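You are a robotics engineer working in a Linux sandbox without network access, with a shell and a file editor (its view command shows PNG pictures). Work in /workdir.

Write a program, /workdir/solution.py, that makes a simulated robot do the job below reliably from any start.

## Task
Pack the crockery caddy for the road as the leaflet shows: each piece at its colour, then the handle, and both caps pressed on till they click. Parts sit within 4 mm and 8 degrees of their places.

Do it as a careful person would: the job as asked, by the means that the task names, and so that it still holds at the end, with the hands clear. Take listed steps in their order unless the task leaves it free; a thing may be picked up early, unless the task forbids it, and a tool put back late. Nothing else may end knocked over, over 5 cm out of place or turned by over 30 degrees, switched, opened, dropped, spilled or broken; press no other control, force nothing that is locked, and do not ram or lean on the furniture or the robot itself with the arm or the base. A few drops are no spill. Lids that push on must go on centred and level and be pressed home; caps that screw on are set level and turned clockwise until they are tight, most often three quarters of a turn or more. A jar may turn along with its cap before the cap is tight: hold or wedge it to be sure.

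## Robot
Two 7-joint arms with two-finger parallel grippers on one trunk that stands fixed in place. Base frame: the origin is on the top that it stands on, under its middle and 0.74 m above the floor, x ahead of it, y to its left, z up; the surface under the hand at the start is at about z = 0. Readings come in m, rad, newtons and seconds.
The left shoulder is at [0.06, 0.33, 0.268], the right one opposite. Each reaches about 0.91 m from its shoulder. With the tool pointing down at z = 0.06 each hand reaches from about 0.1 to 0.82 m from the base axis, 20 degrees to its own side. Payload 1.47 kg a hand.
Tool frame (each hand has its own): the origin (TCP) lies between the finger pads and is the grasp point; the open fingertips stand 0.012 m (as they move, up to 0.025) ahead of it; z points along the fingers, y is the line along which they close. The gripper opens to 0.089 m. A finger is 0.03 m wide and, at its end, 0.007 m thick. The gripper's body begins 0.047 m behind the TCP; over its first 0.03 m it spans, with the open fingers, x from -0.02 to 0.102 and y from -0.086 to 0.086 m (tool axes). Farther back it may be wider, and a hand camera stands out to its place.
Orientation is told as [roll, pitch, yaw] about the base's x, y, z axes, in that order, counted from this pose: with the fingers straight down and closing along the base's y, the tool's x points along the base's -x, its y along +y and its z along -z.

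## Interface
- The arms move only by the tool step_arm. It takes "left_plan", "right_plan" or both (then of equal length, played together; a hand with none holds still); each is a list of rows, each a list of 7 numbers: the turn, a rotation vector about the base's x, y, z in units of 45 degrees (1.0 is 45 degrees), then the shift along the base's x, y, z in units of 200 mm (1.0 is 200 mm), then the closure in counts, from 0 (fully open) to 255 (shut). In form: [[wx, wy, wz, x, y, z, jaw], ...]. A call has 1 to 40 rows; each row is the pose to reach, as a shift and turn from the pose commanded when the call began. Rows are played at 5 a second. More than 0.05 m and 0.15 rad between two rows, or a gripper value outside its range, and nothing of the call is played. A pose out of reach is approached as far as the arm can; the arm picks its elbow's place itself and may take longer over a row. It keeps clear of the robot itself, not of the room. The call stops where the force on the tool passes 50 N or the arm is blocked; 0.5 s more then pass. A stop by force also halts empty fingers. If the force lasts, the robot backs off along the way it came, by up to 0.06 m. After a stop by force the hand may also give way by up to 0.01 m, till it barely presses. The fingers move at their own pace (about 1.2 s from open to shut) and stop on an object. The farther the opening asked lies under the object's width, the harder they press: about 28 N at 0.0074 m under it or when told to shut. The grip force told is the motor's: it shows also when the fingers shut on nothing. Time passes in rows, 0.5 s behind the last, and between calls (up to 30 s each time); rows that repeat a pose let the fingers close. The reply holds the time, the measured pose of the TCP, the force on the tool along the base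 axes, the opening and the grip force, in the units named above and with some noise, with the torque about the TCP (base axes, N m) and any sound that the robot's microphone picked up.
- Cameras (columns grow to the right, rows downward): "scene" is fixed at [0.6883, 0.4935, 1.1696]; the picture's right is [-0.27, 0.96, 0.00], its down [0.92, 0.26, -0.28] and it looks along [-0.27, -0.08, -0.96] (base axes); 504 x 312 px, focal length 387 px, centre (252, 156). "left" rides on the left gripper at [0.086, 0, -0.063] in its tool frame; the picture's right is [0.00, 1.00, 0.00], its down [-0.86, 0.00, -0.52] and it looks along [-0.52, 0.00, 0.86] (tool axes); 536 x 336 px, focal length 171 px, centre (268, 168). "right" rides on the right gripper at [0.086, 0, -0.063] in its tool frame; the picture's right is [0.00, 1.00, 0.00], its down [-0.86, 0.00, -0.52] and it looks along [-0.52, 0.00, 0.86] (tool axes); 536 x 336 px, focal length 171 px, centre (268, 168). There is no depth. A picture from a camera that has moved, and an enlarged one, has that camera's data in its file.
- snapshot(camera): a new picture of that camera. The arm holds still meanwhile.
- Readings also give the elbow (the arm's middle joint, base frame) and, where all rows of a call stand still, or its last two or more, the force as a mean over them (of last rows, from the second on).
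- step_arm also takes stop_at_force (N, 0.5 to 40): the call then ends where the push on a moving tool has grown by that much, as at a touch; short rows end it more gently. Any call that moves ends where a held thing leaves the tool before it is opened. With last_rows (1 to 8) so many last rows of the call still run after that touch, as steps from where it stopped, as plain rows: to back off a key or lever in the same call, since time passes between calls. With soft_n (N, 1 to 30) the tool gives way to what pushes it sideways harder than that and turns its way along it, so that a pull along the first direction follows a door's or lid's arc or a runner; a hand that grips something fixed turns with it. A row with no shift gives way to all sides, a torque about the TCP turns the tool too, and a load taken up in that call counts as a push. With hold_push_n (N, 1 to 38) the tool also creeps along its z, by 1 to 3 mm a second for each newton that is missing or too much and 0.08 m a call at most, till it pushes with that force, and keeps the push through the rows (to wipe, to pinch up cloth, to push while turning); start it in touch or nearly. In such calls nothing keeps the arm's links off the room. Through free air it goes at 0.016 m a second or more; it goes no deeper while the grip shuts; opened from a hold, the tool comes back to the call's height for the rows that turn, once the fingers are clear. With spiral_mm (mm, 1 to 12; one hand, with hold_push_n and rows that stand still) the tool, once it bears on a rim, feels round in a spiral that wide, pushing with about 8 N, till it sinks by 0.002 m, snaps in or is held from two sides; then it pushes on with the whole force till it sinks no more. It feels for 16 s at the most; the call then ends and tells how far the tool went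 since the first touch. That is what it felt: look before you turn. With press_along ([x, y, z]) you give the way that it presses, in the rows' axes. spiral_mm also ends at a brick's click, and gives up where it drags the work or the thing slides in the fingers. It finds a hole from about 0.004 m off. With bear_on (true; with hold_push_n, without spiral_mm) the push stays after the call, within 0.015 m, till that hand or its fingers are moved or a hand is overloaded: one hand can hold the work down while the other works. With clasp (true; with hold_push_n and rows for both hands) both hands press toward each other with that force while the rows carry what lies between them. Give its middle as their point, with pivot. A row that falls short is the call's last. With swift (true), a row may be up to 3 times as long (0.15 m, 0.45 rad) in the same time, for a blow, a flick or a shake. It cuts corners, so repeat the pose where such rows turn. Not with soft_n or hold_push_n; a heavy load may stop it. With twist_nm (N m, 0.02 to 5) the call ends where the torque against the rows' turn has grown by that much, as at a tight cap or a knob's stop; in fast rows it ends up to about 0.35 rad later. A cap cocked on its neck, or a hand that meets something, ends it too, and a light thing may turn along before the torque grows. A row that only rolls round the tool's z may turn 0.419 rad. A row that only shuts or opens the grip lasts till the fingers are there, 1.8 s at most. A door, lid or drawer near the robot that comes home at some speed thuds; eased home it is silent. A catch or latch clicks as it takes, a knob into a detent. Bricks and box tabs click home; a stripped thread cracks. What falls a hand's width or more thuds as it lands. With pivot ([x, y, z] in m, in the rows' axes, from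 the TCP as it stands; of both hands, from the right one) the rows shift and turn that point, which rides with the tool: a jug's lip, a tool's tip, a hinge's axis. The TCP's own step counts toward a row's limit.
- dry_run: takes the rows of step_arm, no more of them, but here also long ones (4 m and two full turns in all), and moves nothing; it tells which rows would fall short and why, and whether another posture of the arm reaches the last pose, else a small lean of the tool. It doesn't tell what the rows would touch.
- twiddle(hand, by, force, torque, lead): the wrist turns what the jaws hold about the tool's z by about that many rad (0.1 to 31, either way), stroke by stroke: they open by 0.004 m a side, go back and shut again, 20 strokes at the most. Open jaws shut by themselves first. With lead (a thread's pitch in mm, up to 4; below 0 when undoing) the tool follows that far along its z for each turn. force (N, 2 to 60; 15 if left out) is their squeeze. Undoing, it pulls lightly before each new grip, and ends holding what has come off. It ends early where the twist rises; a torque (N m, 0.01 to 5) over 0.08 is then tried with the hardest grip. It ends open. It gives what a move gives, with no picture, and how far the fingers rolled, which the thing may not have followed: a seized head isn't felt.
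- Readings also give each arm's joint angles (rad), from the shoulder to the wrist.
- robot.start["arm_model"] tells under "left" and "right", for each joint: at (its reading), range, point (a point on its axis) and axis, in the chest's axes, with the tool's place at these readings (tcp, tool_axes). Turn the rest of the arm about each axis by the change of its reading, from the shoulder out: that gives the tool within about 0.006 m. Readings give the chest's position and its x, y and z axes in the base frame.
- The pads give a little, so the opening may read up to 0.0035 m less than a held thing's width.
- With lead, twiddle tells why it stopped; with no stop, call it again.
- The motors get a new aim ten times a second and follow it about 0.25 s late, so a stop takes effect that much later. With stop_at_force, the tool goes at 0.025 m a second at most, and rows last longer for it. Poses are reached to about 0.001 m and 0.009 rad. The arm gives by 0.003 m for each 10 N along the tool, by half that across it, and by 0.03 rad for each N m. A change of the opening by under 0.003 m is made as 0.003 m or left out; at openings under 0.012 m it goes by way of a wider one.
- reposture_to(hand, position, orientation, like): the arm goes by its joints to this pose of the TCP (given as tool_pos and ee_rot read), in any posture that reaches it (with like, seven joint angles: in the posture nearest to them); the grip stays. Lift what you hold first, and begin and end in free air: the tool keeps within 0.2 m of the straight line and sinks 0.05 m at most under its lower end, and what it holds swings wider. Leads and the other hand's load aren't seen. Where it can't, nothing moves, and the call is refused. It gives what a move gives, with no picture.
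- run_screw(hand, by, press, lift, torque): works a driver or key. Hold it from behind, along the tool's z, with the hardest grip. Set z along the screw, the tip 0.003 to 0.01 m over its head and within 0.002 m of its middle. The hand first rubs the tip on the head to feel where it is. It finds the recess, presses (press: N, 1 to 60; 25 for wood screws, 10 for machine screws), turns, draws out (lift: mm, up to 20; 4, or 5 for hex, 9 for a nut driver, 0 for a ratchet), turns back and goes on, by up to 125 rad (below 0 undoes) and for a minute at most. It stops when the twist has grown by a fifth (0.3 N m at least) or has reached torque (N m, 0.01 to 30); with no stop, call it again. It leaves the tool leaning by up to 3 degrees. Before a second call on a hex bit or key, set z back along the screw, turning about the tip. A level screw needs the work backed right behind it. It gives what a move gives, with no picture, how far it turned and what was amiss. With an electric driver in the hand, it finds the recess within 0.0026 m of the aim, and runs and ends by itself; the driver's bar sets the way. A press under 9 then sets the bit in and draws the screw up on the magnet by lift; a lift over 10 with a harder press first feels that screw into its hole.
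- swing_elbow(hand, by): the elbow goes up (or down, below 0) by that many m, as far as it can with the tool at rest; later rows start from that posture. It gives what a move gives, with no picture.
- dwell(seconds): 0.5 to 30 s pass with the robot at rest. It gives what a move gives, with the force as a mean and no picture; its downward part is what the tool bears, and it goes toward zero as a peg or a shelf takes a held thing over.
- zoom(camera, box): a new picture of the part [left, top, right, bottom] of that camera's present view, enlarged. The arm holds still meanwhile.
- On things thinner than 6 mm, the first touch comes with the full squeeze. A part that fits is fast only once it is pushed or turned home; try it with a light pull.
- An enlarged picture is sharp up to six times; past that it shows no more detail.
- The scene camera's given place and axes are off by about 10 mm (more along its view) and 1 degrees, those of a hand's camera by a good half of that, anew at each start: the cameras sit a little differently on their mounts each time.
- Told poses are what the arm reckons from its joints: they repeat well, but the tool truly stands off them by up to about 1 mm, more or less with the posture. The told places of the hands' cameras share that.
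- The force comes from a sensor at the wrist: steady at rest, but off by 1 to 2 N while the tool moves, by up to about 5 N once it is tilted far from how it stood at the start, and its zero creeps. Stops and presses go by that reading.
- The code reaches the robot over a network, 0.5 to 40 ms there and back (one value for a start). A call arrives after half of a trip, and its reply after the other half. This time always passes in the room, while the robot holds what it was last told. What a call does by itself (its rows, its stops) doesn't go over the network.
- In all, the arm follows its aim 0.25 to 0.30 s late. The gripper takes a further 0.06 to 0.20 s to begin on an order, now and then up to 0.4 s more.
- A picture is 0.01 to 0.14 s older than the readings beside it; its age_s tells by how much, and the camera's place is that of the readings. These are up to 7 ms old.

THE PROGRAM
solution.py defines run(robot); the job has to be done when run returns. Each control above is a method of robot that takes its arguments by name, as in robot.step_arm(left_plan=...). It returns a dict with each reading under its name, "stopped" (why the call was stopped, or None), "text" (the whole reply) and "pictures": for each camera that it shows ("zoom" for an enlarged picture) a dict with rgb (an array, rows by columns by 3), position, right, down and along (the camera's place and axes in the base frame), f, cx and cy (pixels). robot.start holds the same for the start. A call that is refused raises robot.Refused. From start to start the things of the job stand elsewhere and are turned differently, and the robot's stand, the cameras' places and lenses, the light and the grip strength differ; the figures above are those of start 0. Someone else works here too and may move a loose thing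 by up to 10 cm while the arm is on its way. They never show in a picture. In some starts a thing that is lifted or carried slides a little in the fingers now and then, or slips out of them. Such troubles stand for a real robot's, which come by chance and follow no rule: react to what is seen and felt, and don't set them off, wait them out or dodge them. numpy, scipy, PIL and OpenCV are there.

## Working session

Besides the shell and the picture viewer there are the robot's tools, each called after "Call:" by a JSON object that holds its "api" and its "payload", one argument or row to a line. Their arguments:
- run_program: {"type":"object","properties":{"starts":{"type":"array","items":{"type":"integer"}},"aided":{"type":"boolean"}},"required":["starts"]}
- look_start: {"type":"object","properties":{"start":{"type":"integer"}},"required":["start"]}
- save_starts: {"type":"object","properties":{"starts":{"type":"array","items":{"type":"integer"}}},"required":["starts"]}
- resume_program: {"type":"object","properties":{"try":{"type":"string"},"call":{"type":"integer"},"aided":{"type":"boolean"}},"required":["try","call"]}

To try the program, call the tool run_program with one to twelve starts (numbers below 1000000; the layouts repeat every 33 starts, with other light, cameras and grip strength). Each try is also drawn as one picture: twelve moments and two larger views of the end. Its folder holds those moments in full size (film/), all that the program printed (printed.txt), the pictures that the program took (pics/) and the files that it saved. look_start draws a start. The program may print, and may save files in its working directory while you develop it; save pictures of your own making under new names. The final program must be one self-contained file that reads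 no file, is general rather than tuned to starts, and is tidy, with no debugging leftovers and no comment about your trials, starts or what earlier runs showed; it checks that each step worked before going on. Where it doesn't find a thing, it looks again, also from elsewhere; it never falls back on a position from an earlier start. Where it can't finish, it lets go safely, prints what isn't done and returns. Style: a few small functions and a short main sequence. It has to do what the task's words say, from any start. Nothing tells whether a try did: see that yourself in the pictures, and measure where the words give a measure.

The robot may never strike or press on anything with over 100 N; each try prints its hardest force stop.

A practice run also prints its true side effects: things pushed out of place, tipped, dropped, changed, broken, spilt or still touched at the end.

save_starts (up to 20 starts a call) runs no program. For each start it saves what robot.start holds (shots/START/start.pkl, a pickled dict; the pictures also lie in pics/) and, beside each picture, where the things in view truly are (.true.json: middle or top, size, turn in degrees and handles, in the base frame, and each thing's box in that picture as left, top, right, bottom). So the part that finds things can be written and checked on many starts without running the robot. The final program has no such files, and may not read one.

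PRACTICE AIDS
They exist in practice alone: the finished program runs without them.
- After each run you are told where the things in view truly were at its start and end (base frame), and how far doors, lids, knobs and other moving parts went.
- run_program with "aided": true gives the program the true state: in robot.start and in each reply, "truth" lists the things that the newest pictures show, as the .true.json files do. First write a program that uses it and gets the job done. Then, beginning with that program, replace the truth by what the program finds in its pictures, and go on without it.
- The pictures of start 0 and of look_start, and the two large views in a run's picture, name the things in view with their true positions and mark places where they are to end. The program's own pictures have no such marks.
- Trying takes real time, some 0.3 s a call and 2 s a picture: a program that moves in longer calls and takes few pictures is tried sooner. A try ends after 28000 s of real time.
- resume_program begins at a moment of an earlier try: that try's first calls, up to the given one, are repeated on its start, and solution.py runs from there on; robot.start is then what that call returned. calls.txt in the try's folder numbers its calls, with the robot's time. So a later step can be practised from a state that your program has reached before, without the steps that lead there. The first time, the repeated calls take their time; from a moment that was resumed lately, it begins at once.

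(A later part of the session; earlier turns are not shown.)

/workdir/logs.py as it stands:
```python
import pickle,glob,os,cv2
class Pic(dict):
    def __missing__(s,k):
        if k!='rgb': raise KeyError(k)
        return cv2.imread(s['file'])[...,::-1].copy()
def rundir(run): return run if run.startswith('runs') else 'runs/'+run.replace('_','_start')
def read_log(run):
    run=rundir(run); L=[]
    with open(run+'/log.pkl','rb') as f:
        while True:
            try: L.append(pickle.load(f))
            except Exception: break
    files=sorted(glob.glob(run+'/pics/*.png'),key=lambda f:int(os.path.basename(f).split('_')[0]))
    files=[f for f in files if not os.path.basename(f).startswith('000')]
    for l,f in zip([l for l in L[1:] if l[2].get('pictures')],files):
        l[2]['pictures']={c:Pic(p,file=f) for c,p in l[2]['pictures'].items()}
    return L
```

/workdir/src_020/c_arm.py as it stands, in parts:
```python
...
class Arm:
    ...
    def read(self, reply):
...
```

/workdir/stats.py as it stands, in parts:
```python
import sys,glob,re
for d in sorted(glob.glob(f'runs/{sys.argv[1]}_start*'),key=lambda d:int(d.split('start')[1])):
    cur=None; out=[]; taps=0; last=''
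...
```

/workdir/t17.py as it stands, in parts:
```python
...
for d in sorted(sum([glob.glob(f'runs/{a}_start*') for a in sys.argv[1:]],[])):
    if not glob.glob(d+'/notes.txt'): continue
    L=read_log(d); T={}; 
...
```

Call:
{"api": "run_program", "payload": {
  "starts": [67,68,69,71,73,76],
  "aided": true
}}

```text
start 67: the program ran to its end; ended at 3002 s after 2643 calls; force stops 0; side effects: none; picture: runs/021_start67/film.png
truly, at the start (base frame, m): red picnic plate middle [0.251, 0.033, 0.089], turned 100.0 degrees; red picnic cup middle [0.511, 0.67, 0.043], turned -115.0 degrees; red egg cup middle [0.435, 0.087, 0.019], turned 92.0 degrees; red picnic spoon middle [0.507, 0.603, 0.073], turned -83.0 degrees; yellow picnic plate middle [0.264, -0.038, 0.089], turned 100.0 degrees; yellow picnic cup middle [0.326, 0.544, 0.043], turned 108.0 degrees; yellow egg cup middle [0.445, -0.083, 0.019], turned -7.0 degrees; yellow picnic spoon middle [0.196, 0.512, 0.073], turned 169.0 degrees; green picnic plate middle [0.245, 0.069, 0.089], turned 100.0 degrees; green picnic cup middle [0.29, 0.696, 0.043], turned -13.0 degrees; green egg cup middle [0.394, -0.188, 0.019], turned 40.0 degrees; green picnic spoon middle [0.252, 0.607, 0.073], turned 36.0 degrees; blue picnic plate middle [0.258, -0.002, 0.089], turned 100.0 degrees; blue picnic cup middle [0.41, 0.8, 0.043], turned -107.0 degrees; blue egg cup middle [0.402, -0.005, 0.019], turned -87.0 degrees; blue picnic spoon middle [0.379, 0.638, 0.073], turned 92.0 degrees
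truly, at the end (base frame, m): red picnic plate middle [0.268, 0.244, 0.092], turned 179.0 degrees; red picnic cup middle [0.866, 0.512, -0.712], turned 117.0 degrees; red egg cup middle [0.423, 0.176, 0.027], turned 166.0 degrees; red picnic spoon middle [0.484, 0.315, 0.006], turned 168.0 degrees; yellow picnic plate middle [0.268, 0.282, 0.092], turned -171.0 degrees; yellow picnic cup middle [0.292, 0.175, 0.051], turned 37.0 degrees; yellow egg cup middle [0.366, 0.175, 0.027], turned -25.0 degrees; yellow picnic spoon middle [0.299, 0.479, 0.029], turned 1.0 degrees; green picnic plate middle [0.269, 0.316, 0.092], turned 177.0 degrees; green picnic cup middle [0.343, 0.59, 0.028], turned -10.0 degrees; green egg cup middle [0.365, 0.426, 0.027], turned 38.0 degrees; green picnic spoon middle [0.282, 0.544, 0.006], turned -19.0 degrees; blue picnic plate middle [0.268, 0.352, 0.092], turned 179.0 degrees; blue picnic cup middle [0.233, 0.578, 0.028], turned -93.0 degrees; blue egg cup middle [0.423, 0.426, 0.027], turned -75.0 degrees; blue picnic spoon middle [0.378, 0.354, 0.081], turned -92.0 degrees
red cup: test drop
GIVEN UP red cup
blue cup: test drop
yellow cup: test drop
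green cup: test drop
blue cup: there is no room to take it
blue cup: there is no room to take it
GIVEN UP blue cup
green cup: there is no room to take it
green cup: there is no room to take it
GIVEN UP green cup
yellow egg cup: test drop
green egg cup: test drop
red spoon: test drop
yellow spoon: test drop
green spoon: test drop
blue spoon: test drop
red spoon: there is no room to take it
red spoon: there is no room to take it
GIVEN UP red spoon
yellow spoon: there is no room to take it
yellow spoon: there is no room to take it
GIVEN UP yellow spoon
green spoon: there is no room to take it
green spoon: there is no room to take it
GIVEN UP green spoon
salt pot: test drop
salt pot: it is not where it was
salt pot: it is not where it was
GIVEN UP salt pot
end of test
not done: red cup, blue cup, green cup, red spoon, yellow spoon, green spoon, salt pot, handle, right cap, left cap
real s 6689 cpu s 1841 MB 757

start 68: the program ran to its end; ended at 2826 s after 2498 calls; force stops 0; side effects: cad green egg on the floor; picture: runs/021_start68/film.png
truly, at the start (base frame, m): red picnic plate middle [0.226, 0.003, 0.089], turned 96.0 degrees; red picnic cup middle [0.268, 0.558, 0.043], turned 92.0 degrees; red egg cup middle [0.468, -0.103, 0.019], turned -129.0 degrees; red picnic spoon middle [0.214, 0.732, 0.073], turned -178.0 degrees; yellow picnic plate middle [0.233, -0.068, 0.089], turned 96.0 degrees; yellow picnic cup middle [0.446, 0.768, 0.043], turned 41.0 degrees; yellow egg cup middle [0.441, -0.002, 0.019], turned -68.0 degrees; yellow picnic spoon middle [0.139, 0.468, 0.073], turned -42.0 degrees; green picnic plate middle [0.223, 0.039, 0.089], turned 96.0 degrees; green picnic cup middle [0.521, 0.557, 0.043], turned 43.0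 degrees; green egg cup middle [0.39, 0.077, 0.019], turned 103.0 degrees; green picnic spoon middle [0.396, 0.632, 0.073], turned 147.0 degrees; blue picnic plate middle [0.23, -0.033, 0.089], turned 96.0 degrees; blue picnic cup middle [0.353, 0.757, 0.043], turned -172.0 degrees; blue egg cup middle [0.339, -0.198, 0.019], turned -15.0 degrees; blue picnic spoon middle [0.204, 0.854, 0.073], turned -14.0 degrees
truly, at the end (base frame, m): red picnic plate middle [0.267, 0.244, 0.092], turned 174.0 degrees; red picnic cup middle [0.386, 0.495, 0.032], turned -3.0 degrees; red egg cup middle [0.422, 0.175, 0.027], turned -65.0 degrees; red picnic spoon middle [0.46, 0.376, 0.017], turned -120.0 degrees; yellow picnic plate middle [0.268, 0.28, 0.092], turned 179.0 degrees; yellow egg cup middle [0.364, 0.175, 0.027], turned -150.0 degrees; yellow picnic spoon middle [0.38, 0.28, 0.081], turned 106.0 degrees; green picnic plate middle [0.265, 0.316, 0.092], turned 179.0 degrees; green picnic cup middle [1.665, 0.422, -0.712], turned 79.0 degrees; green picnic spoon middle [0.366, 0.31, 0.101], turned 105.0 degrees; blue picnic plate middle [0.268, 0.352, 0.092], turned 180.0 degrees; blue picnic cup middle [0.218, 0.424, 0.051], turned 159.0 degrees; blue egg cup middle [0.423, 0.426, 0.027], turned 5.0 degrees; blue picnic spoon middle [0.323, 0.499, 0.013], turned 110.0 degrees; salt pot middle [0.319, 0.764, 0.017], turned -18.0 degrees; carrying handle middle [0.515, 0.37, 0.026], turned 88.0 degrees
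green plate: it slipped out of the fingers
red cup: test drop
blue cup: test drop
yellow cup: test drop
GIVEN UP yellow cup
red cup: there is no room to take it
red cup: there is no room to take it
GIVEN UP red cup
blue cup: test drop
green cup: there is no room to take it
green cup: there is no room to take it
green cup: there is no room to take it
GIVEN UP green cup
yellow egg cup: test drop
green egg cup: test drop
GIVEN UP green egg cup
red spoon: test drop
green spoon: test drop
green spoon: the fingers did not close on it
green spoon: it is not where it was
GIVEN UP green spoon
blue spoon: the hand met something
GIVEN UP blue spoon
red spoon: there is no room to take it
red spoon: there is no room to take it
GIVEN UP red spoon
salt pot: the arm was stopped on its way
REFUSED 2291 reposture_to it found no way there; nothing moved
salt pot: the robot refused a move (it found no way there; nothing moved)
salt pot: it slipped out of the fingers
GIVEN UP salt pot
end of test
not done: red cup, yellow cup, green cup, green egg cup, red spoon, green spoon, blue spoon, salt pot, handle, right cap, left cap
real s 6667 cpu s 1842 MB 757

start 69: the program ran to its end; ended at 2560 s after 2173 calls; force stops 0; side effects: none; picture: runs/021_start69/film.png
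truly, at the start (base frame, m): red picnic plate middle [0.273, 0.038, 0.089], turned 99.0 degrees; red picnic cup middle [0.22, 0.809, 0.043], turned 1.0 degrees; red egg cup middle [0.509, -0.129, 0.019], turned 152.0 degrees; red picnic spoon middle [0.518, 0.469, 0.073], turned 109.0 degrees; yellow picnic plate middle [0.284, -0.033, 0.089], turned 99.0 degrees; yellow picnic cup middle [0.336, 0.59, 0.043], turned 51.0 degrees; yellow egg cup middle [0.472, 0.022, 0.019], turned 112.0 degrees; yellow picnic spoon middle [0.543, 0.661, 0.073], turned -143.0 degrees; green picnic plate middle [0.268, 0.074, 0.089], turned 99.0 degrees; green picnic cup middle [0.393, 0.789, 0.043], turned -40.0 degrees; green egg cup middle [0.282, -0.147, 0.019], turned 19.0 degrees; green picnic spoon middle [0.188, 0.558, 0.073], turned 111.0 degrees; blue picnic plate middle [0.279, 0.002, 0.089], turned 99.0 degrees; blue picnic cup middle [0.213, 0.698, 0.043], turned 22.0 degrees; blue egg cup middle [0.475, -0.053, 0.019], turned 148.0 degrees; blue picnic spoon middle [0.327, 0.698, 0.073], turned -49.0 degrees
truly, at the end (base frame, m): red picnic plate middle [0.268, 0.244, 0.092], turned 176.0 degrees; red picnic cup middle [0.219, 0.175, 0.051], turned 144.0 degrees; red egg cup middle [0.424, 0.174, 0.027], turned -158.0 degrees; red picnic spoon middle [0.449, 0.225, 0.017], turned -61.0 degrees; yellow picnic plate middle [0.267, 0.28, 0.092], turned 179.0 degrees; yellow picnic cup middle [0.292, 0.174, 0.051], turned 115.0 degrees; yellow egg cup middle [0.364, 0.174, 0.027], turned 27.0 degrees; yellow picnic spoon middle [0.379, 0.282, 0.081], turned 90.0 degrees; green picnic plate middle [0.268, 0.316, 0.092], turned 179.0 degrees; green picnic cup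 middle [0.293, 0.425, 0.051], turned -6.0 degrees; green egg cup middle [0.366, 0.426, 0.027], turned 69.0 degrees; green picnic spoon middle [0.114, 0.48, 0.006], turned -17.0 degrees; blue picnic plate middle [0.267, 0.352, 0.092], turned 179.0 degrees; blue picnic cup middle [0.218, 0.425, 0.051], turned -74.0 degrees; blue egg cup middle [0.424, 0.426, 0.027], turned 173.0 degrees; blue picnic spoon middle [0.479, 0.786, 0.006], turned 139.0 degrees
red cup: test drop
blue cup: test drop
yellow cup: test drop
green cup: test drop
yellow egg cup: test drop
green egg cup: test drop
red spoon: test drop
yellow spoon: test drop
red spoon: there is no room to take it
red spoon: there is no room to take it
GIVEN UP red spoon
green spoon: there is no room to take it
green spoon: there is no room to take it
green spoon: there is no room to take it
GIVEN UP green spoon
blue spoon: there is no room to take it
blue spoon: there is no room to take it
blue spoon: there is no room to take it
GIVEN UP blue spoon
salt pot: test drop
end of test
not done: red spoon, green spoon, blue spoon, handle, right cap, left cap
real s 5570 cpu s 1321 MB 756

start 71: the program ran to its end; ended at 3321 s after 2958 calls; force stops 0; side effects: cad red egg on the floor; cad pot was pushed out of place; picture: runs/021_start71/film.png
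truly, at the start (base frame, m): red picnic plate middle [0.165, 0.007, 0.089], turned 108.0 degrees; red picnic cup middle [0.239, 0.698, 0.043], turned -106.0 degrees; red egg cup middle [0.355, -0.008, 0.019], turned -32.0 degrees; red picnic spoon middle [0.333, 0.503, 0.073], turned 49.0 degrees; yellow picnic plate middle [0.186, -0.062, 0.089], turned 108.0 degrees; yellow picnic cup middle [0.251, 0.519, 0.043], turned 18.0 degrees; yellow egg cup middle [0.406, -0.118, 0.019], turned -140.0 degrees; yellow picnic spoon middle [0.404, 0.741, 0.073], turned -171.0 degrees; green picnic plate middle [0.154, 0.041, 0.089], turned 108.0 degrees; green picnic cup middle [0.335, 0.64, 0.043], turned -18.0 degrees; green egg cup middle [0.432, 0.003, 0.019], turned 27.0 degrees; green picnic spoon middle [0.337, 0.556, 0.073], turned -148.0 degrees; blue picnic plate middle [0.175, -0.027, 0.089], turned 108.0 degrees; blue picnic cup middle [0.489, 0.779, 0.043], turned 124.0 degrees; blue egg cup middle [0.433, 0.078, 0.019], turned 180.0 degrees; blue picnic spoon middle [0.324, 0.761, 0.073], turned 98.0 degrees
truly, at the end (base frame, m): red picnic plate middle [0.253, 0.389, 0.092], turned 173.0 degrees; red picnic cup middle [0.385, 0.628, 0.031], turned -142.0 degrees; red egg cup middle [0.582, -0.318, -0.721], turned -51.0 degrees; red picnic spoon middle [0.134, 0.638, 0.006], turned 157.0 degrees; yellow picnic plate middle [0.241, 0.423, 0.092], turned 173.0 degrees; yellow picnic cup middle [0.183, 0.648, 0.028], turned -177.0 degrees; yellow egg cup middle [0.367, 0.359, 0.027], turned -159.0 degrees; yellow picnic spoon middle [0.283, 0.685, 0.006], turned 76.0 degrees; green picnic plate middle [0.23, 0.457, 0.092], turned 173.0 degrees; green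 picnic cup middle [0.229, 0.56, 0.059], turned -126.0 degrees; green egg cup middle [0.283, 0.594, 0.027], turned 125.0 degrees; green picnic spoon middle [0.32, 0.534, 0.058], turned 20.0 degrees; blue picnic plate middle [0.216, 0.49, 0.092], turned 173.0 degrees; blue picnic cup middle [0.146, 0.546, 0.051], turned 93.0 degrees; blue egg cup middle [0.336, 0.613, 0.028], turned -5.0 degrees; blue picnic spoon middle [0.279, 0.639, 0.014], turned -111.0 degrees
red cup: test drop
blue cup: test drop
yellow cup: test drop
red cup: there is no room to take it
red cup: there is no room to take it
GIVEN UP red cup
yellow cup: there is no room to take it
yellow cup: there is no room to take it
GIVEN UP yellow cup
green cup: test drop
green cup: test drop
green cup: there is no room to take it
GIVEN UP green cup
yellow egg cup: test drop
green egg cup: test drop
yellow spoon: test drop
green spoon: test drop
blue spoon: test drop
red spoon: there is no room to take it
red spoon: there is no room to take it
red spoon: there is no room to take it
GIVEN UP red spoon
yellow spoon: there is no room to take it
yellow spoon: there is no room to take it
GIVEN UP yellow spoon
green spoon: there is no room to set it down
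green spoon: something is in the way of setting it down
GIVEN UP green spoon
blue spoon: there is no room to take it
blue spoon: there is no room to take it
GIVEN UP blue spoon
salt pot: test drop
end of test
not done: red cup, yellow cup, green cup, red spoon, yellow spoon, green spoon, blue spoon, handle, right cap, left cap
real s 7734 cpu s 2364 MB 769

start 73: the program ran to its end; ended at 3348 s after 2953 calls; force stops 0; side effects: none; picture: runs/021_start73/film.png
truly, at the start (base frame, m): red picnic plate middle [0.292, -0.014, 0.089], turned 76.0 degrees; red picnic cup middle [0.218, 0.615, 0.043], turned 79.0 degrees; red egg cup middle [0.461, -0.124, 0.019], turned 112.0 degrees; red picnic spoon middle [0.498, 0.72, 0.073], turned 52.0 degrees; yellow picnic plate middle [0.275, -0.084, 0.089], turned 76.0 degrees; yellow picnic cup middle [0.326, 0.621, 0.043], turned 46.0 degrees; yellow egg cup middle [0.269, -0.206, 0.019], turned 62.0 degrees; yellow picnic spoon middle [0.154, 0.522, 0.073], turned 40.0 degrees; green picnic plate middle [0.301, 0.021, 0.089], turned 76.0 degrees; green picnic cup middle [0.256, 0.492, 0.043], turned 71.0 degrees; green egg cup middle [0.498, -0.048, 0.019], turned 67.0 degrees; green picnic spoon middle [0.309, 0.751, 0.073], turned 156.0 degrees; blue picnic plate middle [0.284, -0.049, 0.089], turned 76.0 degrees; blue picnic cup middle [0.165, 0.742, 0.043], turned 144.0 degrees; blue egg cup middle [0.385, -0.254, 0.019], turned -23.0 degrees; blue picnic spoon middle [0.359, 0.75, 0.073], turned -50.0 degrees
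truly, at the end (base frame, m): red picnic plate middle [0.267, 0.195, 0.092], turned -175.0 degrees; red picnic cup middle [0.22, 0.807, 0.027], turned -75.0 degrees; red egg cup middle [0.422, 0.125, 0.027], turned -155.0 degrees; red picnic spoon middle [0.379, 0.196, 0.081], turned 90.0 degrees; yellow picnic plate middle [0.267, 0.23, 0.092], turned 179.0 degrees; yellow picnic cup middle [0.293, 0.124, 0.051], turned -75.0 degrees; yellow egg cup middle [0.342, -0.142, 0.019], turned 21.0 degrees; yellow picnic spoon middle [0.509, 0.236, 0.015], turned -84.0 degrees; green picnic plate middle [0.267, 0.266, 0.092], turned 178.0 degrees; green picnic cup middle [0.218, 0.506, 0.028], turned 55.0 degrees; green egg cup middle [0.364, 0.375, 0.027], turned 119.0 degrees; green picnic spoon middle [0.438, 0.434, 0.006], turned -125.0 degrees; blue picnic plate middle [0.267, 0.302, 0.092], turned 179.0 degrees; blue picnic cup middle [0.103, 0.582, 0.028], turned 165.0 degrees; blue egg cup middle [0.424, 0.375, 0.027], turned 66.0 degrees; blue picnic spoon middle [0.373, 0.45, 0.01], turned 98.0 degrees
red cup: test drop
red cup: the fingers did not close on it
blue cup: test drop
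yellow cup: test drop
green cup: test drop
LEANT 838
red cup: the fingers met something
GIVEN UP red cup
blue cup: the fingers met something
blue cup: the fingers met something
GIVEN UP blue cup
green cup: the fingers met something
green cup: the fingers met something
GIVEN UP green cup
yellow egg cup: test drop
green egg cup: test drop
yellow egg cup: there is no room to take it
yellow egg cup: there is no room to take it
GIVEN UP yellow egg cup
red spoon: test drop
green spoon: test drop
blue spoon: test drop
yellow spoon: test drop
yellow spoon: there is no room to take it
yellow spoon: there is no room to take it
GIVEN UP yellow spoon
green spoon: there is no room to take it
green spoon: there is no room to take it
GIVEN UP green spoon
blue spoon: there is no room to take it
blue spoon: there is no room to take it
GIVEN UP blue spoon
salt pot: test drop
end of test
not done: red cup, blue cup, green cup, yellow egg cup, yellow spoon, green spoon, blue spoon, handle, right cap, left cap
real s 7373 cpu s 2073 MB 757

start 76: the program ran to its end; ended at 2581 s after 2275 calls; force stops 0; side effects: cad blue spoon on the floor; picture: runs/021_start76/film.png
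truly, at the start (base frame, m): red picnic plate middle [0.246, -0.027, 0.089], turned 98.0 degrees; red picnic cup middle [0.21, 0.626, 0.043], turned -109.0 degrees; red egg cup middle [0.461, -0.162, 0.019], turned -109.0 degrees; red picnic spoon middle [0.508, 0.64, 0.073], turned -56.0 degrees; yellow picnic plate middle [0.255, -0.098, 0.089], turned 98.0 degrees; yellow picnic cup middle [0.298, 0.478, 0.043], turned 149.0 degrees; yellow egg cup middle [0.434, -0.001, 0.019], turned -5.0 degrees; yellow picnic spoon middle [0.412, 0.7, 0.073], turned -61.0 degrees; green picnic plate middle [0.241, 0.009, 0.089], turned 98.0 degrees; green picnic cup middle [0.196, 0.509, 0.043], turned -153.0 degrees; green egg cup middle [0.29, -0.244, 0.019], turned -105.0 degrees; green picnic spoon middle [0.247, 0.701, 0.073], turned 119.0 degrees; blue picnic plate middle [0.25, -0.063, 0.089], turned 98.0 degrees; blue picnic cup middle [0.347, 0.586, 0.043], turned -71.0 degrees; blue egg cup middle [0.419, -0.09, 0.019], turned 162.0 degrees; blue picnic spoon middle [0.503, 0.419, 0.073], turned -171.0 degrees
truly, at the end (base frame, m): red picnic plate middle [0.266, 0.194, 0.092], turned 178.0 degrees; red picnic cup middle [0.218, 0.125, 0.051], turned 111.0 degrees; red egg cup middle [0.423, 0.125, 0.027], turned -64.0 degrees; red picnic spoon middle [0.471, 0.26, 0.006], turned -10.0 degrees; yellow picnic plate middle [0.267, 0.23, 0.092], turned 179.0 degrees; yellow picnic cup middle [0.292, 0.126, 0.051], turned 60.0 degrees; yellow egg cup middle [0.353, 0.019, 0.019], turned 34.0 degrees; yellow picnic spoon middle [0.474, 0.332, 0.01], turned 15.0 degrees; green picnic plate middle [0.266, 0.266, 0.092], turned 175.0 degrees; green picnic cup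 middle [0.294, 0.375, 0.051], turned -132.0 degrees; green egg cup middle [0.364, 0.374, 0.027], turned 143.0 degrees; green picnic spoon middle [0.354, 0.447, 0.01], turned 90.0 degrees; blue picnic plate middle [0.267, 0.303, 0.092], turned -171.0 degrees; blue picnic cup middle [0.219, 0.375, 0.051], turned 43.0 degrees; blue egg cup middle [0.424, 0.375, 0.027], turned 137.0 degrees; blue picnic spoon middle [0.786, 0.327, -0.734], turned -156.0 degrees
red cup: test drop
yellow cup: test drop
green cup: test drop
yellow egg cup: test drop
green egg cup: test drop
yellow egg cup: there is no room to take it
yellow egg cup: there is no room to take it
GIVEN UP yellow egg cup
red spoon: test drop
yellow spoon: test drop
green spoon: test drop
blue spoon: test drop
red spoon: there is no room to take it
red spoon: there is no room to take it
GIVEN UP red spoon
yellow spoon: there is no room to take it
yellow spoon: there is no room to take it
GIVEN UP yellow spoon
green spoon: there is no room to take it
green spoon: there is no room to take it
GIVEN UP green spoon
blue spoon: there is no room to take it
blue spoon: there is no room to take it
GIVEN UP blue spoon
salt pot: test drop
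end of test
not done: yellow egg cup, red spoon, yellow spoon, green spoon, blue spoon, handle, right cap, left cap
real s 5787 cpu s 1415 MB 757
```

```bash
cd /workdir; export OMP_NUM_THREADS=1; cat > t19.py <<'E'
import sys,glob,re,numpy as np
from logs import *
for d in sorted(glob.glob(f'runs/{sys.argv[1]}_start*')):
    L=read_log(d); N=open(d+'/notes.txt').read().split('\n'); out=[]
    for k,l in enumerate(N):
        m=re.match(r' *(\d+) DROP (.*?) \[(.*?)\] (\S+)',l)
        if not m: continue
        i=int(m[1]); n=m[2]; p=np.array([float(x) for x in m[3].split()])
        def tr(a,b):
            T={}
            for x in L[a:b]:
                for t in x[2].get('truth',[]): T[t['name'].replace('picnic ','')]=t
            return T
        A,B=tr(0,i-1),tr(i,i+80); t=B.get(n)
        others=[''.join(w[0] for w in o.split()) for o in B if o!=n and o in A and np.linalg.norm(np.subtract(A[o]['centre'],B[o]['centre']))>.008]
        f=[x for x in N[k:k+40] if '  search '+n in x]; 
        sc=f[0].split()[-1] if f else '-'
        out.append('%s h%.0f>%s %s%s'%(''.join(w[0] for w in n.split()),float(m[4]),'t%d z%.0f d%.0f'%(t['tilt'],t['centre'][2]*1000,np.linalg.norm(np.array(t['centre'][:2])*1000-p[:2])) if t else '?',sc[:4],' +'+','.join(others) if others else ''))
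    print(d[-2:],' | '.join(out))
E
python t19.py 021
```

```text
67 rc h110>t87 z-712 d399 0.27 | bc h66>t87 z28 d122 0.45 | yc h55>t0 z51 d33 0.64 | gc h75>t87 z28 d172 0.44 | yec h51>t78 z19 d69 0.45 | gec h60>t0 z19 d90 0.61 | rs h94>t90 z6 d121 0.60 | ys h70>t71 z29 d41 0.52 | gs h94>t90 z6 d23 0.60 | bs h95>t0 z81 d25 0.40 | sp h47>? 0.36
68 rc h52>t94 z32 d83 0.43 | bc h146>t87 z28 d148 0.48 | yc h120>t87 z-712 d364 0.17 +gc | sp h54>? 0.38 | yec h63>t78 z19 d121 0.43 | gec h56>t78 z-721 d324 0.21 | rs h87>t100 z17 d104 0.63 | gs h87>t42 z101 d52 0.33
69 rc h63>t88 z28 d145 0.45 | bc h92>t87 z28 d104 0.52 +rc,gs,bs | yc h87>t87 z28 d58 0.50 | gc h67>t87 z28 d98 0.45 | yec h81>t0 z27 d2 - | gec h48>t0 z19 d78 0.65 | rs h94>t81 z17 d60 0.59 | ys h93>t0 z81 d57 0.56 | sp h35>t0 z31 d78 0.59
71 rc h97>t87 z28 d144 0.39 | bc h67>t87 z28 d106 0.52 | yc h132>t87 z28 d114 0.35 | rs h76>t90 z6 d124 0.52 | gc h122>t47 z59 d18 0.60 | yec h35>t79 z19 d64 0.42 | gec h55>t0 z19 d44 0.61 | ys h88>t90 z6 d138 0.52 | gs h81>t90 z6 d49 0.69 | bs h94>t96 z12 d107 0.66 +yc | sp h35>? -
73 rc h75>t55 z59 d16 0.55 | bc h35>t87 z28 d26 0.41 | yc h35>t0 z43 d84 0.49 | gc h67>t87 z28 d78 0.49 +ys | yec h35>t78 z19 d61 0.40 | gec h61>t0 z19 d78 0.69 | rs h94>t0 z73 d68 0.58 | gs h35>t90 z6 d45 0.75 | bs h80>t87 z10 d57 0.63 | ys h60>t90 z15 d95 0.69 | sp h51>? 0.41
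76 rc h85>t34 z49 d26 0.65 | yc h121>t0 z51 d1 - | gc h120>t0 z51 d2 - | yec h52>t78 z19 d59 0.44 | gec h114>t22 z31 d14 0.64 | rs h94>t90 z6 d94 0.48 | ys h56>t87 z10 d35 0.73 | gs h70>t87 z10 d27 0.68 | bs h94>t90 z-734 d407 0.33 | sp h35>? -
```

```bash
cd /workdir; ls; wc -l src/*.py; cat build.sh; cat src/a_geometry.py src/b_shapes.py
```

```text
ba.py
build.sh
caddy_fit.pkl
cal16.pkl
devlib.py
e1.py
e2.py
e3.py
ev.py
fit2.py
fit3.py
fit4.py
fit5.py
fit6.py
fit7.py
fit8.py
fit9.py
fit_caddy.py
holds.py
jolt.py
kin.py
kin_test.py
lab.py
logs.py
mkhold.py
mkresume.py
mont.py
ov.py
pick.py
pics
plates.py
pp.py
rect.py
rel.py
replay.py
runs
score.py
selfd.py
selfd2.py
selfd3.py
sh.py
shots
showlog.py
slides.py
slips.py
solution.py
src
src_010
src_011
src_012
src_013
src_017
src_018
src_019
src_020
start0
stats.py
t.py
t10.py
t11.py
t12.py
t13.py
t14.py
t15.py
t16.py
t17.py
t18.py
t19.py
t2.py
t3.py
t3a.txt
t4.py
t5.py
t6.py
t7.py
t7a.txt
t8.py
t8a.txt
t9.py
tr.py
track.py
v
vis.py
worlds.py
  101 src/a_geometry.py
  199 src/b_shapes.py
  156 src/c_arm.py
  256 src/d_vision.py
   38 src/dev.py
  223 src/e_plan.py
  539 src/f_cell.py
   44 src/x_drop.py
   18 src/x_survey.py
 1574 total
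#!/bin/bash
cd /workdir
if [ "$1" = final ]; then cat src/[a-f]_*.py | grep -v '^ *note(' > solution.py; else cat src/[a-f]_*.py src/dev.py > solution.py; fi
python -c "import ast;ast.parse(open('solution.py').read())" && wc -l solution.py
"""Packs the crockery caddy: plates, cups, egg cups, spoons, salt pot, handle and two caps.

Things are found by fitting their outlines to the hand cameras' pictures. Grasps and paths are
chosen against a model of all that stands on the table. Lengths are in m, angles in rad, and a
pose is a 4 x 4 matrix in the base frame.
"""
from contextlib import suppress
from copy import copy
from dataclasses import dataclass, replace
from functools import cache, cached_property

import cv2
import numpy as np
from numpy.linalg import inv, norm
from scipy.ndimage import gaussian_filter, map_coordinates, maximum_filter1d
from scipy.sparse.csgraph import dijkstra
from scipy.spatial import ConvexHull, distance_matrix
from scipy.spatial.transform import Rotation


class Trouble(Exception):
    """A step did not work."""


# ---------------------------------------------------------------- geometry

def frame(at=(0, 0, 0), turn=(0, 0, 0)):
    """The pose (or poses) with this origin and rotation vector."""
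    at, turn = np.broadcast_arrays(np.array(at, float), np.array(turn, float))
    pose = np.tile(np.eye(4), at.shape[:-1] + (1, 1))
    pose[..., :3, :3] = Rotation.from_rotvec(turn.reshape(-1, 3).copy()).as_matrix().reshape(at.shape + (3,))
    pose[..., :3, 3] = at
    return pose


def spin(axis, angles):
    return frame(turn=np.multiply.outer(angles, np.eye(3)["xyz".index(axis)]))


def lifted(pose, height):
    return frame(np.multiply.outer(height, (0, 0, 1))) @ pose


def apply(pose, points):
    return points @ pose[..., :3, :3].swapaxes(-1, -2) + pose[..., None, :3, 3]


def offset(start, end):
    """The shift and the turn, along the base's axes, that lead from one pose to another."""
    turn = Rotation.from_matrix(end[..., :3, :3] @ start[..., :3, :3].swapaxes(-1, -2))
    return end[..., :3, 3] - start[..., :3, 3], turn.as_rotvec()


def moved(pose, shift, turn):
    result = frame(turn=turn) @ pose
    result[..., :3, 3] = pose[..., :3, 3] + shift
    return result


def box(xs, ys, zs):
    return np.stack(np.meshgrid(xs, ys, zs, indexing="ij"), -1).reshape(-1, 3).astype(float)


def lathe(*profile, at=(0, 0), n=60):
    """Points on the circles (radius, height) round an upright axis."""
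    a = np.arange(n) * 2 * np.pi / n
    return np.vstack([np.c_[at[0] + r * np.cos(a), at[1] + r * np.sin(a), np.full(n, z)] for r, z in profile])


def solid(points):
    """The convex hull of the points, as planes: its faces and bevels on its edges."""
    bevels = np.delete(box(*[(-1, 0, 1)] * 3), 13, 0)
    normals = np.r_[ConvexHull(points).equations[:, :3], bevels / norm(bevels, axis=1, keepdims=True)]
    normals = np.unique(normals.round(6), axis=0)
    return np.c_[normals, -(points @ normals.T).max(0)]


def column(radius, bottom, top, at=(0, 0)):
    return solid(lathe((radius * 1.02, bottom), (radius * 1.02, top), at=at, n=12))


def gap(planes, points):
    """How far the points lie outside a solid."""
    result = np.full(points.shape[:-1], -np.inf)
    for some in np.array_split(planes, 1 + result.size * len(planes) // 500000):
        result = np.maximum(result, (points @ some[:, :3].T + some[:, 3]).max(-1, initial=-np.inf))
    return result


def hidden(solids, eye, points):
    """Which of the points lie behind one of the solids, seen from the eye."""
    result = np.zeros(len(points), bool)
    rays = points - eye
    reach = 1 - .003 / norm(rays, axis=1)
    for planes in solids:
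        rate = rays @ planes[:, :3].T + 1e-12
        cross = -(planes[:, :3] @ eye + planes[:, 3]) / rate
        enter = np.where(rate < 0, cross, 0).max(1)
        result |= enter < np.minimum(np.where(rate > 0, cross, 1).min(1), reach)
    return result


# ---------------------------------------------------------------- the things of the job

COLOURS = ("red", "yellow", "green", "blue")
LANES = {colour: (k - 1.5) * .036 for k, colour in enumerate(COLOURS)}
CUP_RINGS = dict(red=(-.049, -.125), blue=(-.049, .125), yellow=(.025, -.125), green=(.025, .125))
EGG_RINGS = dict(red=(.155, -.125), yellow=(.097, -.125), green=(.097, .125), blue=(.155, .125))
SALT_RING, POSTS = (.157, 0), ((-.012, -.084), (-.012, .084))
FLOOR, SHOULDER, PIN_TIP, CAP_TOP = .008, .182, .206, .0173
ROUND, YAWS = (spin("z", np.arange(n) * 2 * np.pi / n) for n in (24, 36))
UPRIGHT, LEANS, BOTH_SIDES = ROUND[:1], tuple(np.arange(-5, 6) * .17), (0, np.pi)
ANY_LEAN = LEANS + (-2, -1.57, 1.57, 2)     # also for a thing that lies on its side
STANDING = (.03, .03, 1e-5, 1e-5, 1e-5, .5)


@dataclass
class Shape:
    """How a kind of thing looks and what room it takes, in its own frame."""
    outlines: list          # (points, colour): convex features whose edges show in a picture
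    solids: list            # convex bodies
    marks: list             # (points, colour, weight): where a colour speaks for or against the thing
    rests: np.ndarray       # the attitudes in which it is looked for
    alike: np.ndarray = None    # the turns that leave it as it is
    doubts: np.ndarray = None   # the turns that only leave its first outline as it is
    slack: tuple = STANDING     # how far a fit may shift and turn it
    falls: np.ndarray = None    # the attitudes in which it may lie on its side

    @property
    def points(self):
        return np.vstack([points for points, _ in self.outlines])

    @property
    def middle(self):
        return (self.points.min(0, keepdims=True) + self.points.max(0)) / 2

    @cached_property
    def bulk(self):
        """Points on the outlines and all through the solids."""
        grid = box(*[np.linspace(a, b, int((b - a) / .015) + 2) for a, b in zip(self.points.min(0), self.points.max(0))])
        return np.r_[self.points[::3], grid[np.min([gap(planes, grid) for planes in self.solids], 0) < .002]]


@dataclass
class Grip:
    """How a kind of thing is taken: the fingers close along its x and may lean about the pivot."""
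    pivot: tuple
    bite: float             # how far the fingertips go past the pivot
    width: float
    opening: float
    leans: tuple = LEANS
    sides: tuple = (0,)     # the turns about z from which the hand may come
    slope: float = 0        # of the faces that the fingers close on

    @property
    def loose(self):
        """The opening that lets it go."""
        return max(self.width + .007, .014)


@dataclass(eq=False)
class Thing:
    name: str
    shape: Shape
    grips: tuple = ()           # the ways to take it, the best first
    seat: np.ndarray = None     # its place, in the caddy's frame
    entry: float = 0            # how far above its place it first meets the caddy
    pose: np.ndarray = None
    packed: bool = False
    troubles: int = 0

    @property
    def points(self):
        return apply(self.pose, self.shape.points)

    def solids(self):
        return [planes @ inv(self.pose) for planes in self.shape.solids]


def on_side(foot, belly, height):
    """The attitudes of a round thing that lies on its foot's edge and on its belly at that height."""
    slope = np.arctan2(belly - foot, height)
    return ROUND[::2] @ frame((-height / 2, 0, foot * np.cos(slope)), (0, np.pi / 2 - slope, 0))


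def vessel(colour, *profile, rim=True):
    """A round thing with this outer profile, from the foot to the top."""
    foot, radius, height = profile[0][0], profile[1][0], profile[-1][1]
    outlines = [(lathe(*profile), colour)] + rim * [(lathe(profile[-1]), colour)]
    marks = [(lathe((.6 * foot, .3 * height), (.7 * radius, .9 * height), n=8), colour, 1),
             (lathe((foot + .01, 0), (radius + .008, height), n=8), colour, -1)]
    return Shape(outlines, [column(radius, 0, height)], marks, UPRIGHT, ROUND, falls=on_side(foot, *profile[1]) if rim else None)


def on_edge(points):
    """Points laid out round z, stood up round x."""
    return points[:, (2, 1, 0)]


def plate(colour):
    rim, upper = on_edge(lathe((.085, .007), (.085, .004), n=120)), on_edge(lathe((.079, .005), n=24))
    upper = upper[upper[:, 2] > .03]
    solids = [solid(on_edge(lathe(*faces, n=16))) for faces in [((.086, .007), (.086, .004)), ((.069, .004), (.059, -.007))]]
    return Shape([(rim, colour)], solids, [(upper, colour, 1), (upper * (1, 1.2, 1.2), colour, -1)],
                 rests=lifted(YAWS[:18] @ spin("y", -.06), .089), alike=UPRIGHT,
                 slack=(.03, .03, .0002, 1e-5, .001, .5))


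def spoon(colour):
    stem = vessel(colour, (.0057, 0), (.0057, .076), rim=False)
    bowl = on_edge(lathe(*[(k, .0034 - .0074 * (1 - k * k)) for k in (1, .8, .55, .2)], n=40))
    bowl = bowl * (1, .016, .0243) + (0, 0, .1215)
    marks = [(box([0], [0], np.linspace(.01, .07, 7)), colour, 1), (lathe((.014, .02), (.014, .06), n=8), colour, -1)]
    return Shape(stem.outlines + [(bowl, "any")],
                 [column(.006, 0, .1), solid(box((-.004, .004), (-.016, .016), (.097, .146)))],
                 marks, UPRIGHT, UPRIGHT, doubts=ROUND, slack=(.03, .03, .002, 1e-5, 1e-5, .5),
                 falls=np.vstack([ROUND @ frame((0, 0, .0057), (0, side, 0)) for side in (np.pi / 2, -np.pi / 2)]))


def salt_pot():
    lid = (.0171, .048), (.0171, .055), (.0132, .061)
    outlines = [(lathe(*profile), "any") for profile in (lid, lid[2:], ((.017, 0), lid[0]))]
    marks = [(lathe((.007, .061), n=6), "grey", 1), (lathe((.007, .015), (.007, .04), n=4), "grey", .5),
             (lathe((.03, .061), (.03, 0), n=8), "grey", -1.5)]
    return Shape(outlines, [column(.017, 0, .062)], marks, UPRIGHT, ROUND, falls=on_side(.017, .017, .055))


def handle():
    bar, arch = box((-.0129, .0129), (-.1, .1), (0, .012)), lathe((.0058, -.04), (.0058, .04))[:, (0, 2, 1)] + (0, 0, .044)
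    holes = [(lathe((.0052, .012), at=(0, y)), "black") for y in (-.084, .084)]
    marks = [(box([0], np.linspace(-.04, .04, 7), [.044]), "black", 1), (box((-.014, .014), (-.03, .03), [.044]), "black", -1),
             (box((-.006, .006), (-.095, -.07, .07, .095), [.012]), "wood", 1)]
    return Shape([(bar, "wood"), (arch, "black")] + holes,
                 [solid(bar), solid(box((-.006, .006), (-.058, .058), (0, .05)))], marks, YAWS[:18], ROUND[::12])


def caddy():
    rings = ([(at, .0318, .0335, colour) for colour, at in CUP_RINGS.items()]
             + [(at, .0206, .0175, colour) for colour, at in EGG_RINGS.items()] + [(SALT_RING, .0212, .022, "white")])
    outlines = [(lathe((r, FLOOR), (r, z), at=at), colour) for at, r, z, colour in rings]
    for colour, y in LANES.items():
        for xs, z in [((.1228, .1288), .0523), ((.0833, .086), .0582), ((-.086, -.0833), .0582)]:
            outlines.append((box(xs, (y - .011, y + .011), [z]), colour))
    solids = [solid(box(*spans)) for spans in [((-.087, .182), (-.165, .165), (0, FLOOR)),
                                               ((-.086, .086), (-.072, .072), (0, .058)),
                                               ((.086, .132), (-.072, .072), (0, .052))]]
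    solids += [column(r - .002, 0, z - .001, at) for at, r, z, _ in rings]
    solids += [column(r, 0, z, at) for at in POSTS for r, z in [(.007, SHOULDER), (.0045, PIN_TIP)]]
    marks = [(lathe((r - .002, z), at=at, n=10), colour, 1) for at, r, z, colour in rings[:8]]
    marks.append((box(np.linspace(-.07, .16, 5), np.linspace(-.07, .07, 4), [.03]), "grey", 3))
    return Shape(outlines, solids, marks, YAWS)


def stand():
    body = box((-.022, .022), (-.072, .072), (0, .047))
    marks = [(box((-.015, .015), np.linspace(-.066, .066, 7), [.047]), "white", 1),
             (box((-.035, .035), np.linspace(-.085, .085, 7), [.047]), "white", -1)]
    return Shape([(body, "any"), (body[1::2], "white")], [solid(body)], marks, YAWS[:18])


def leaflet():
    lean = spin("y", -np.pi / 6)
    face = apply(lean, box([0], (-.2126, .2126), (0, .33)))
    marks = [(apply(lean, box([0], np.linspace(-w, w, 9), zs)), "paper", weight)
             for w, zs, weight in [(.2, (.012, .16, .32), 1), (.24, (.345,), -.5)]]
    marks += [(apply(lean, box([0], (-.23, .23), np.linspace(.02, .3, 5))), "paper", -.5),
              (box([.015], np.linspace(-.2, .2, 9), [0]), "paper", -.5)]
    return Shape([(face, "any")], [solid(np.r_[face, face * (1, 1, 0)])], marks, YAWS)


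RACK = Shape([], [solid(box((-.073, .073), (-.087, .087), (0, .056)))], [], UPRIGHT)


def steps():
    """The leaflet's steps in their order, each with the things that it packs."""
    def seat(x, y, z=FLOOR, yaw=0):
        return frame((x, y, z), (0, 0, yaw))

    by_rim = [Grip((.0052, 0, .0815), bite, .003, .02, LEANS[k:-k], BOTH_SIDES, .05) for bite, k in [(.008, 3), (.005, 1)]]
    by_wall = [Grip((0, 0, z), bite, .06, .08, ANY_LEAN) for z, bite in [(.078, .02), (.082, .018), (.082, .013)]]
    by_wall.append(Grip((0, 0, .03), .016, .0545, .075, (-2.5, -2.3, 2.3, 2.5)))      # for a cup that is upside down
    by_band = [Grip((0, 0, .032), bite, .042, .06, ANY_LEAN) for bite in (.016, .01)]
    by_lid = [Grip((0, 0, .047), bite, .034, .054, ANY_LEAN) for bite in (.018, .012, .006)]
    by_bowl = Grip((0, 0, .1215), .007, .007, .03, sides=BOTH_SIDES)
    by_stem = Grip((0, 0, .066), .012, .0114, .05, (-1.02, -.85, 1.02), np.arange(24) * np.pi / 12)
    off_table = [Grip((0, 0, .055), bite, .0114, .03, (-lean, lean), (np.pi / 2, -np.pi / 2)) for bite, lean in [(-.004, 1.02), (-.008, .85)]]

    # A plate stands on a facet of its rim, so that it does not roll.
    plates = [Thing(c + " plate", plate(c), by_rim, seat(0, y, FLOOR + .0843, np.pi / 2) @ spin("x", np.pi / 24), .052)
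              for c, y in LANES.items()]
    cups = [Thing(c + " cup", vessel(c, (.0257, 0), (.0301, .085)), by_wall, seat(*at), .027) for c, at in CUP_RINGS.items()]
    egg_cups = [Thing(c + " egg cup", vessel(c, (.0158, 0), (.0211, .031), (.0211, .038)), by_band, seat(*at), .011)
                for c, at in EGG_RINGS.items()]
    spoons = [Thing(c + " spoon", spoon(c), [by_bowl, by_stem, *off_table], seat(.11, y, yaw=np.pi / 2), .046) for c, y in LANES.items()]
    salt = Thing("salt pot", salt_pot(), by_lid, seat(*SALT_RING), .016)
    top = Thing("handle", handle(), [Grip((0, 0, .044), .018, .0114, .035)], seat(POSTS[0][0], 0, SHOULDER), .025)
    caps = [Thing(side + " cap", vessel("black", (.0114, 0), (.0114, .015), (.0095, CAP_TOP), rim=False),
                  [Grip((0, 0, .011), .006, .0228, .042)], seat(*at, SHOULDER + .012), .013)
            for side, at in zip(("right", "left"), POSTS)]
    return [plates, cups, egg_cups, spoons, [salt], [top], caps]
```

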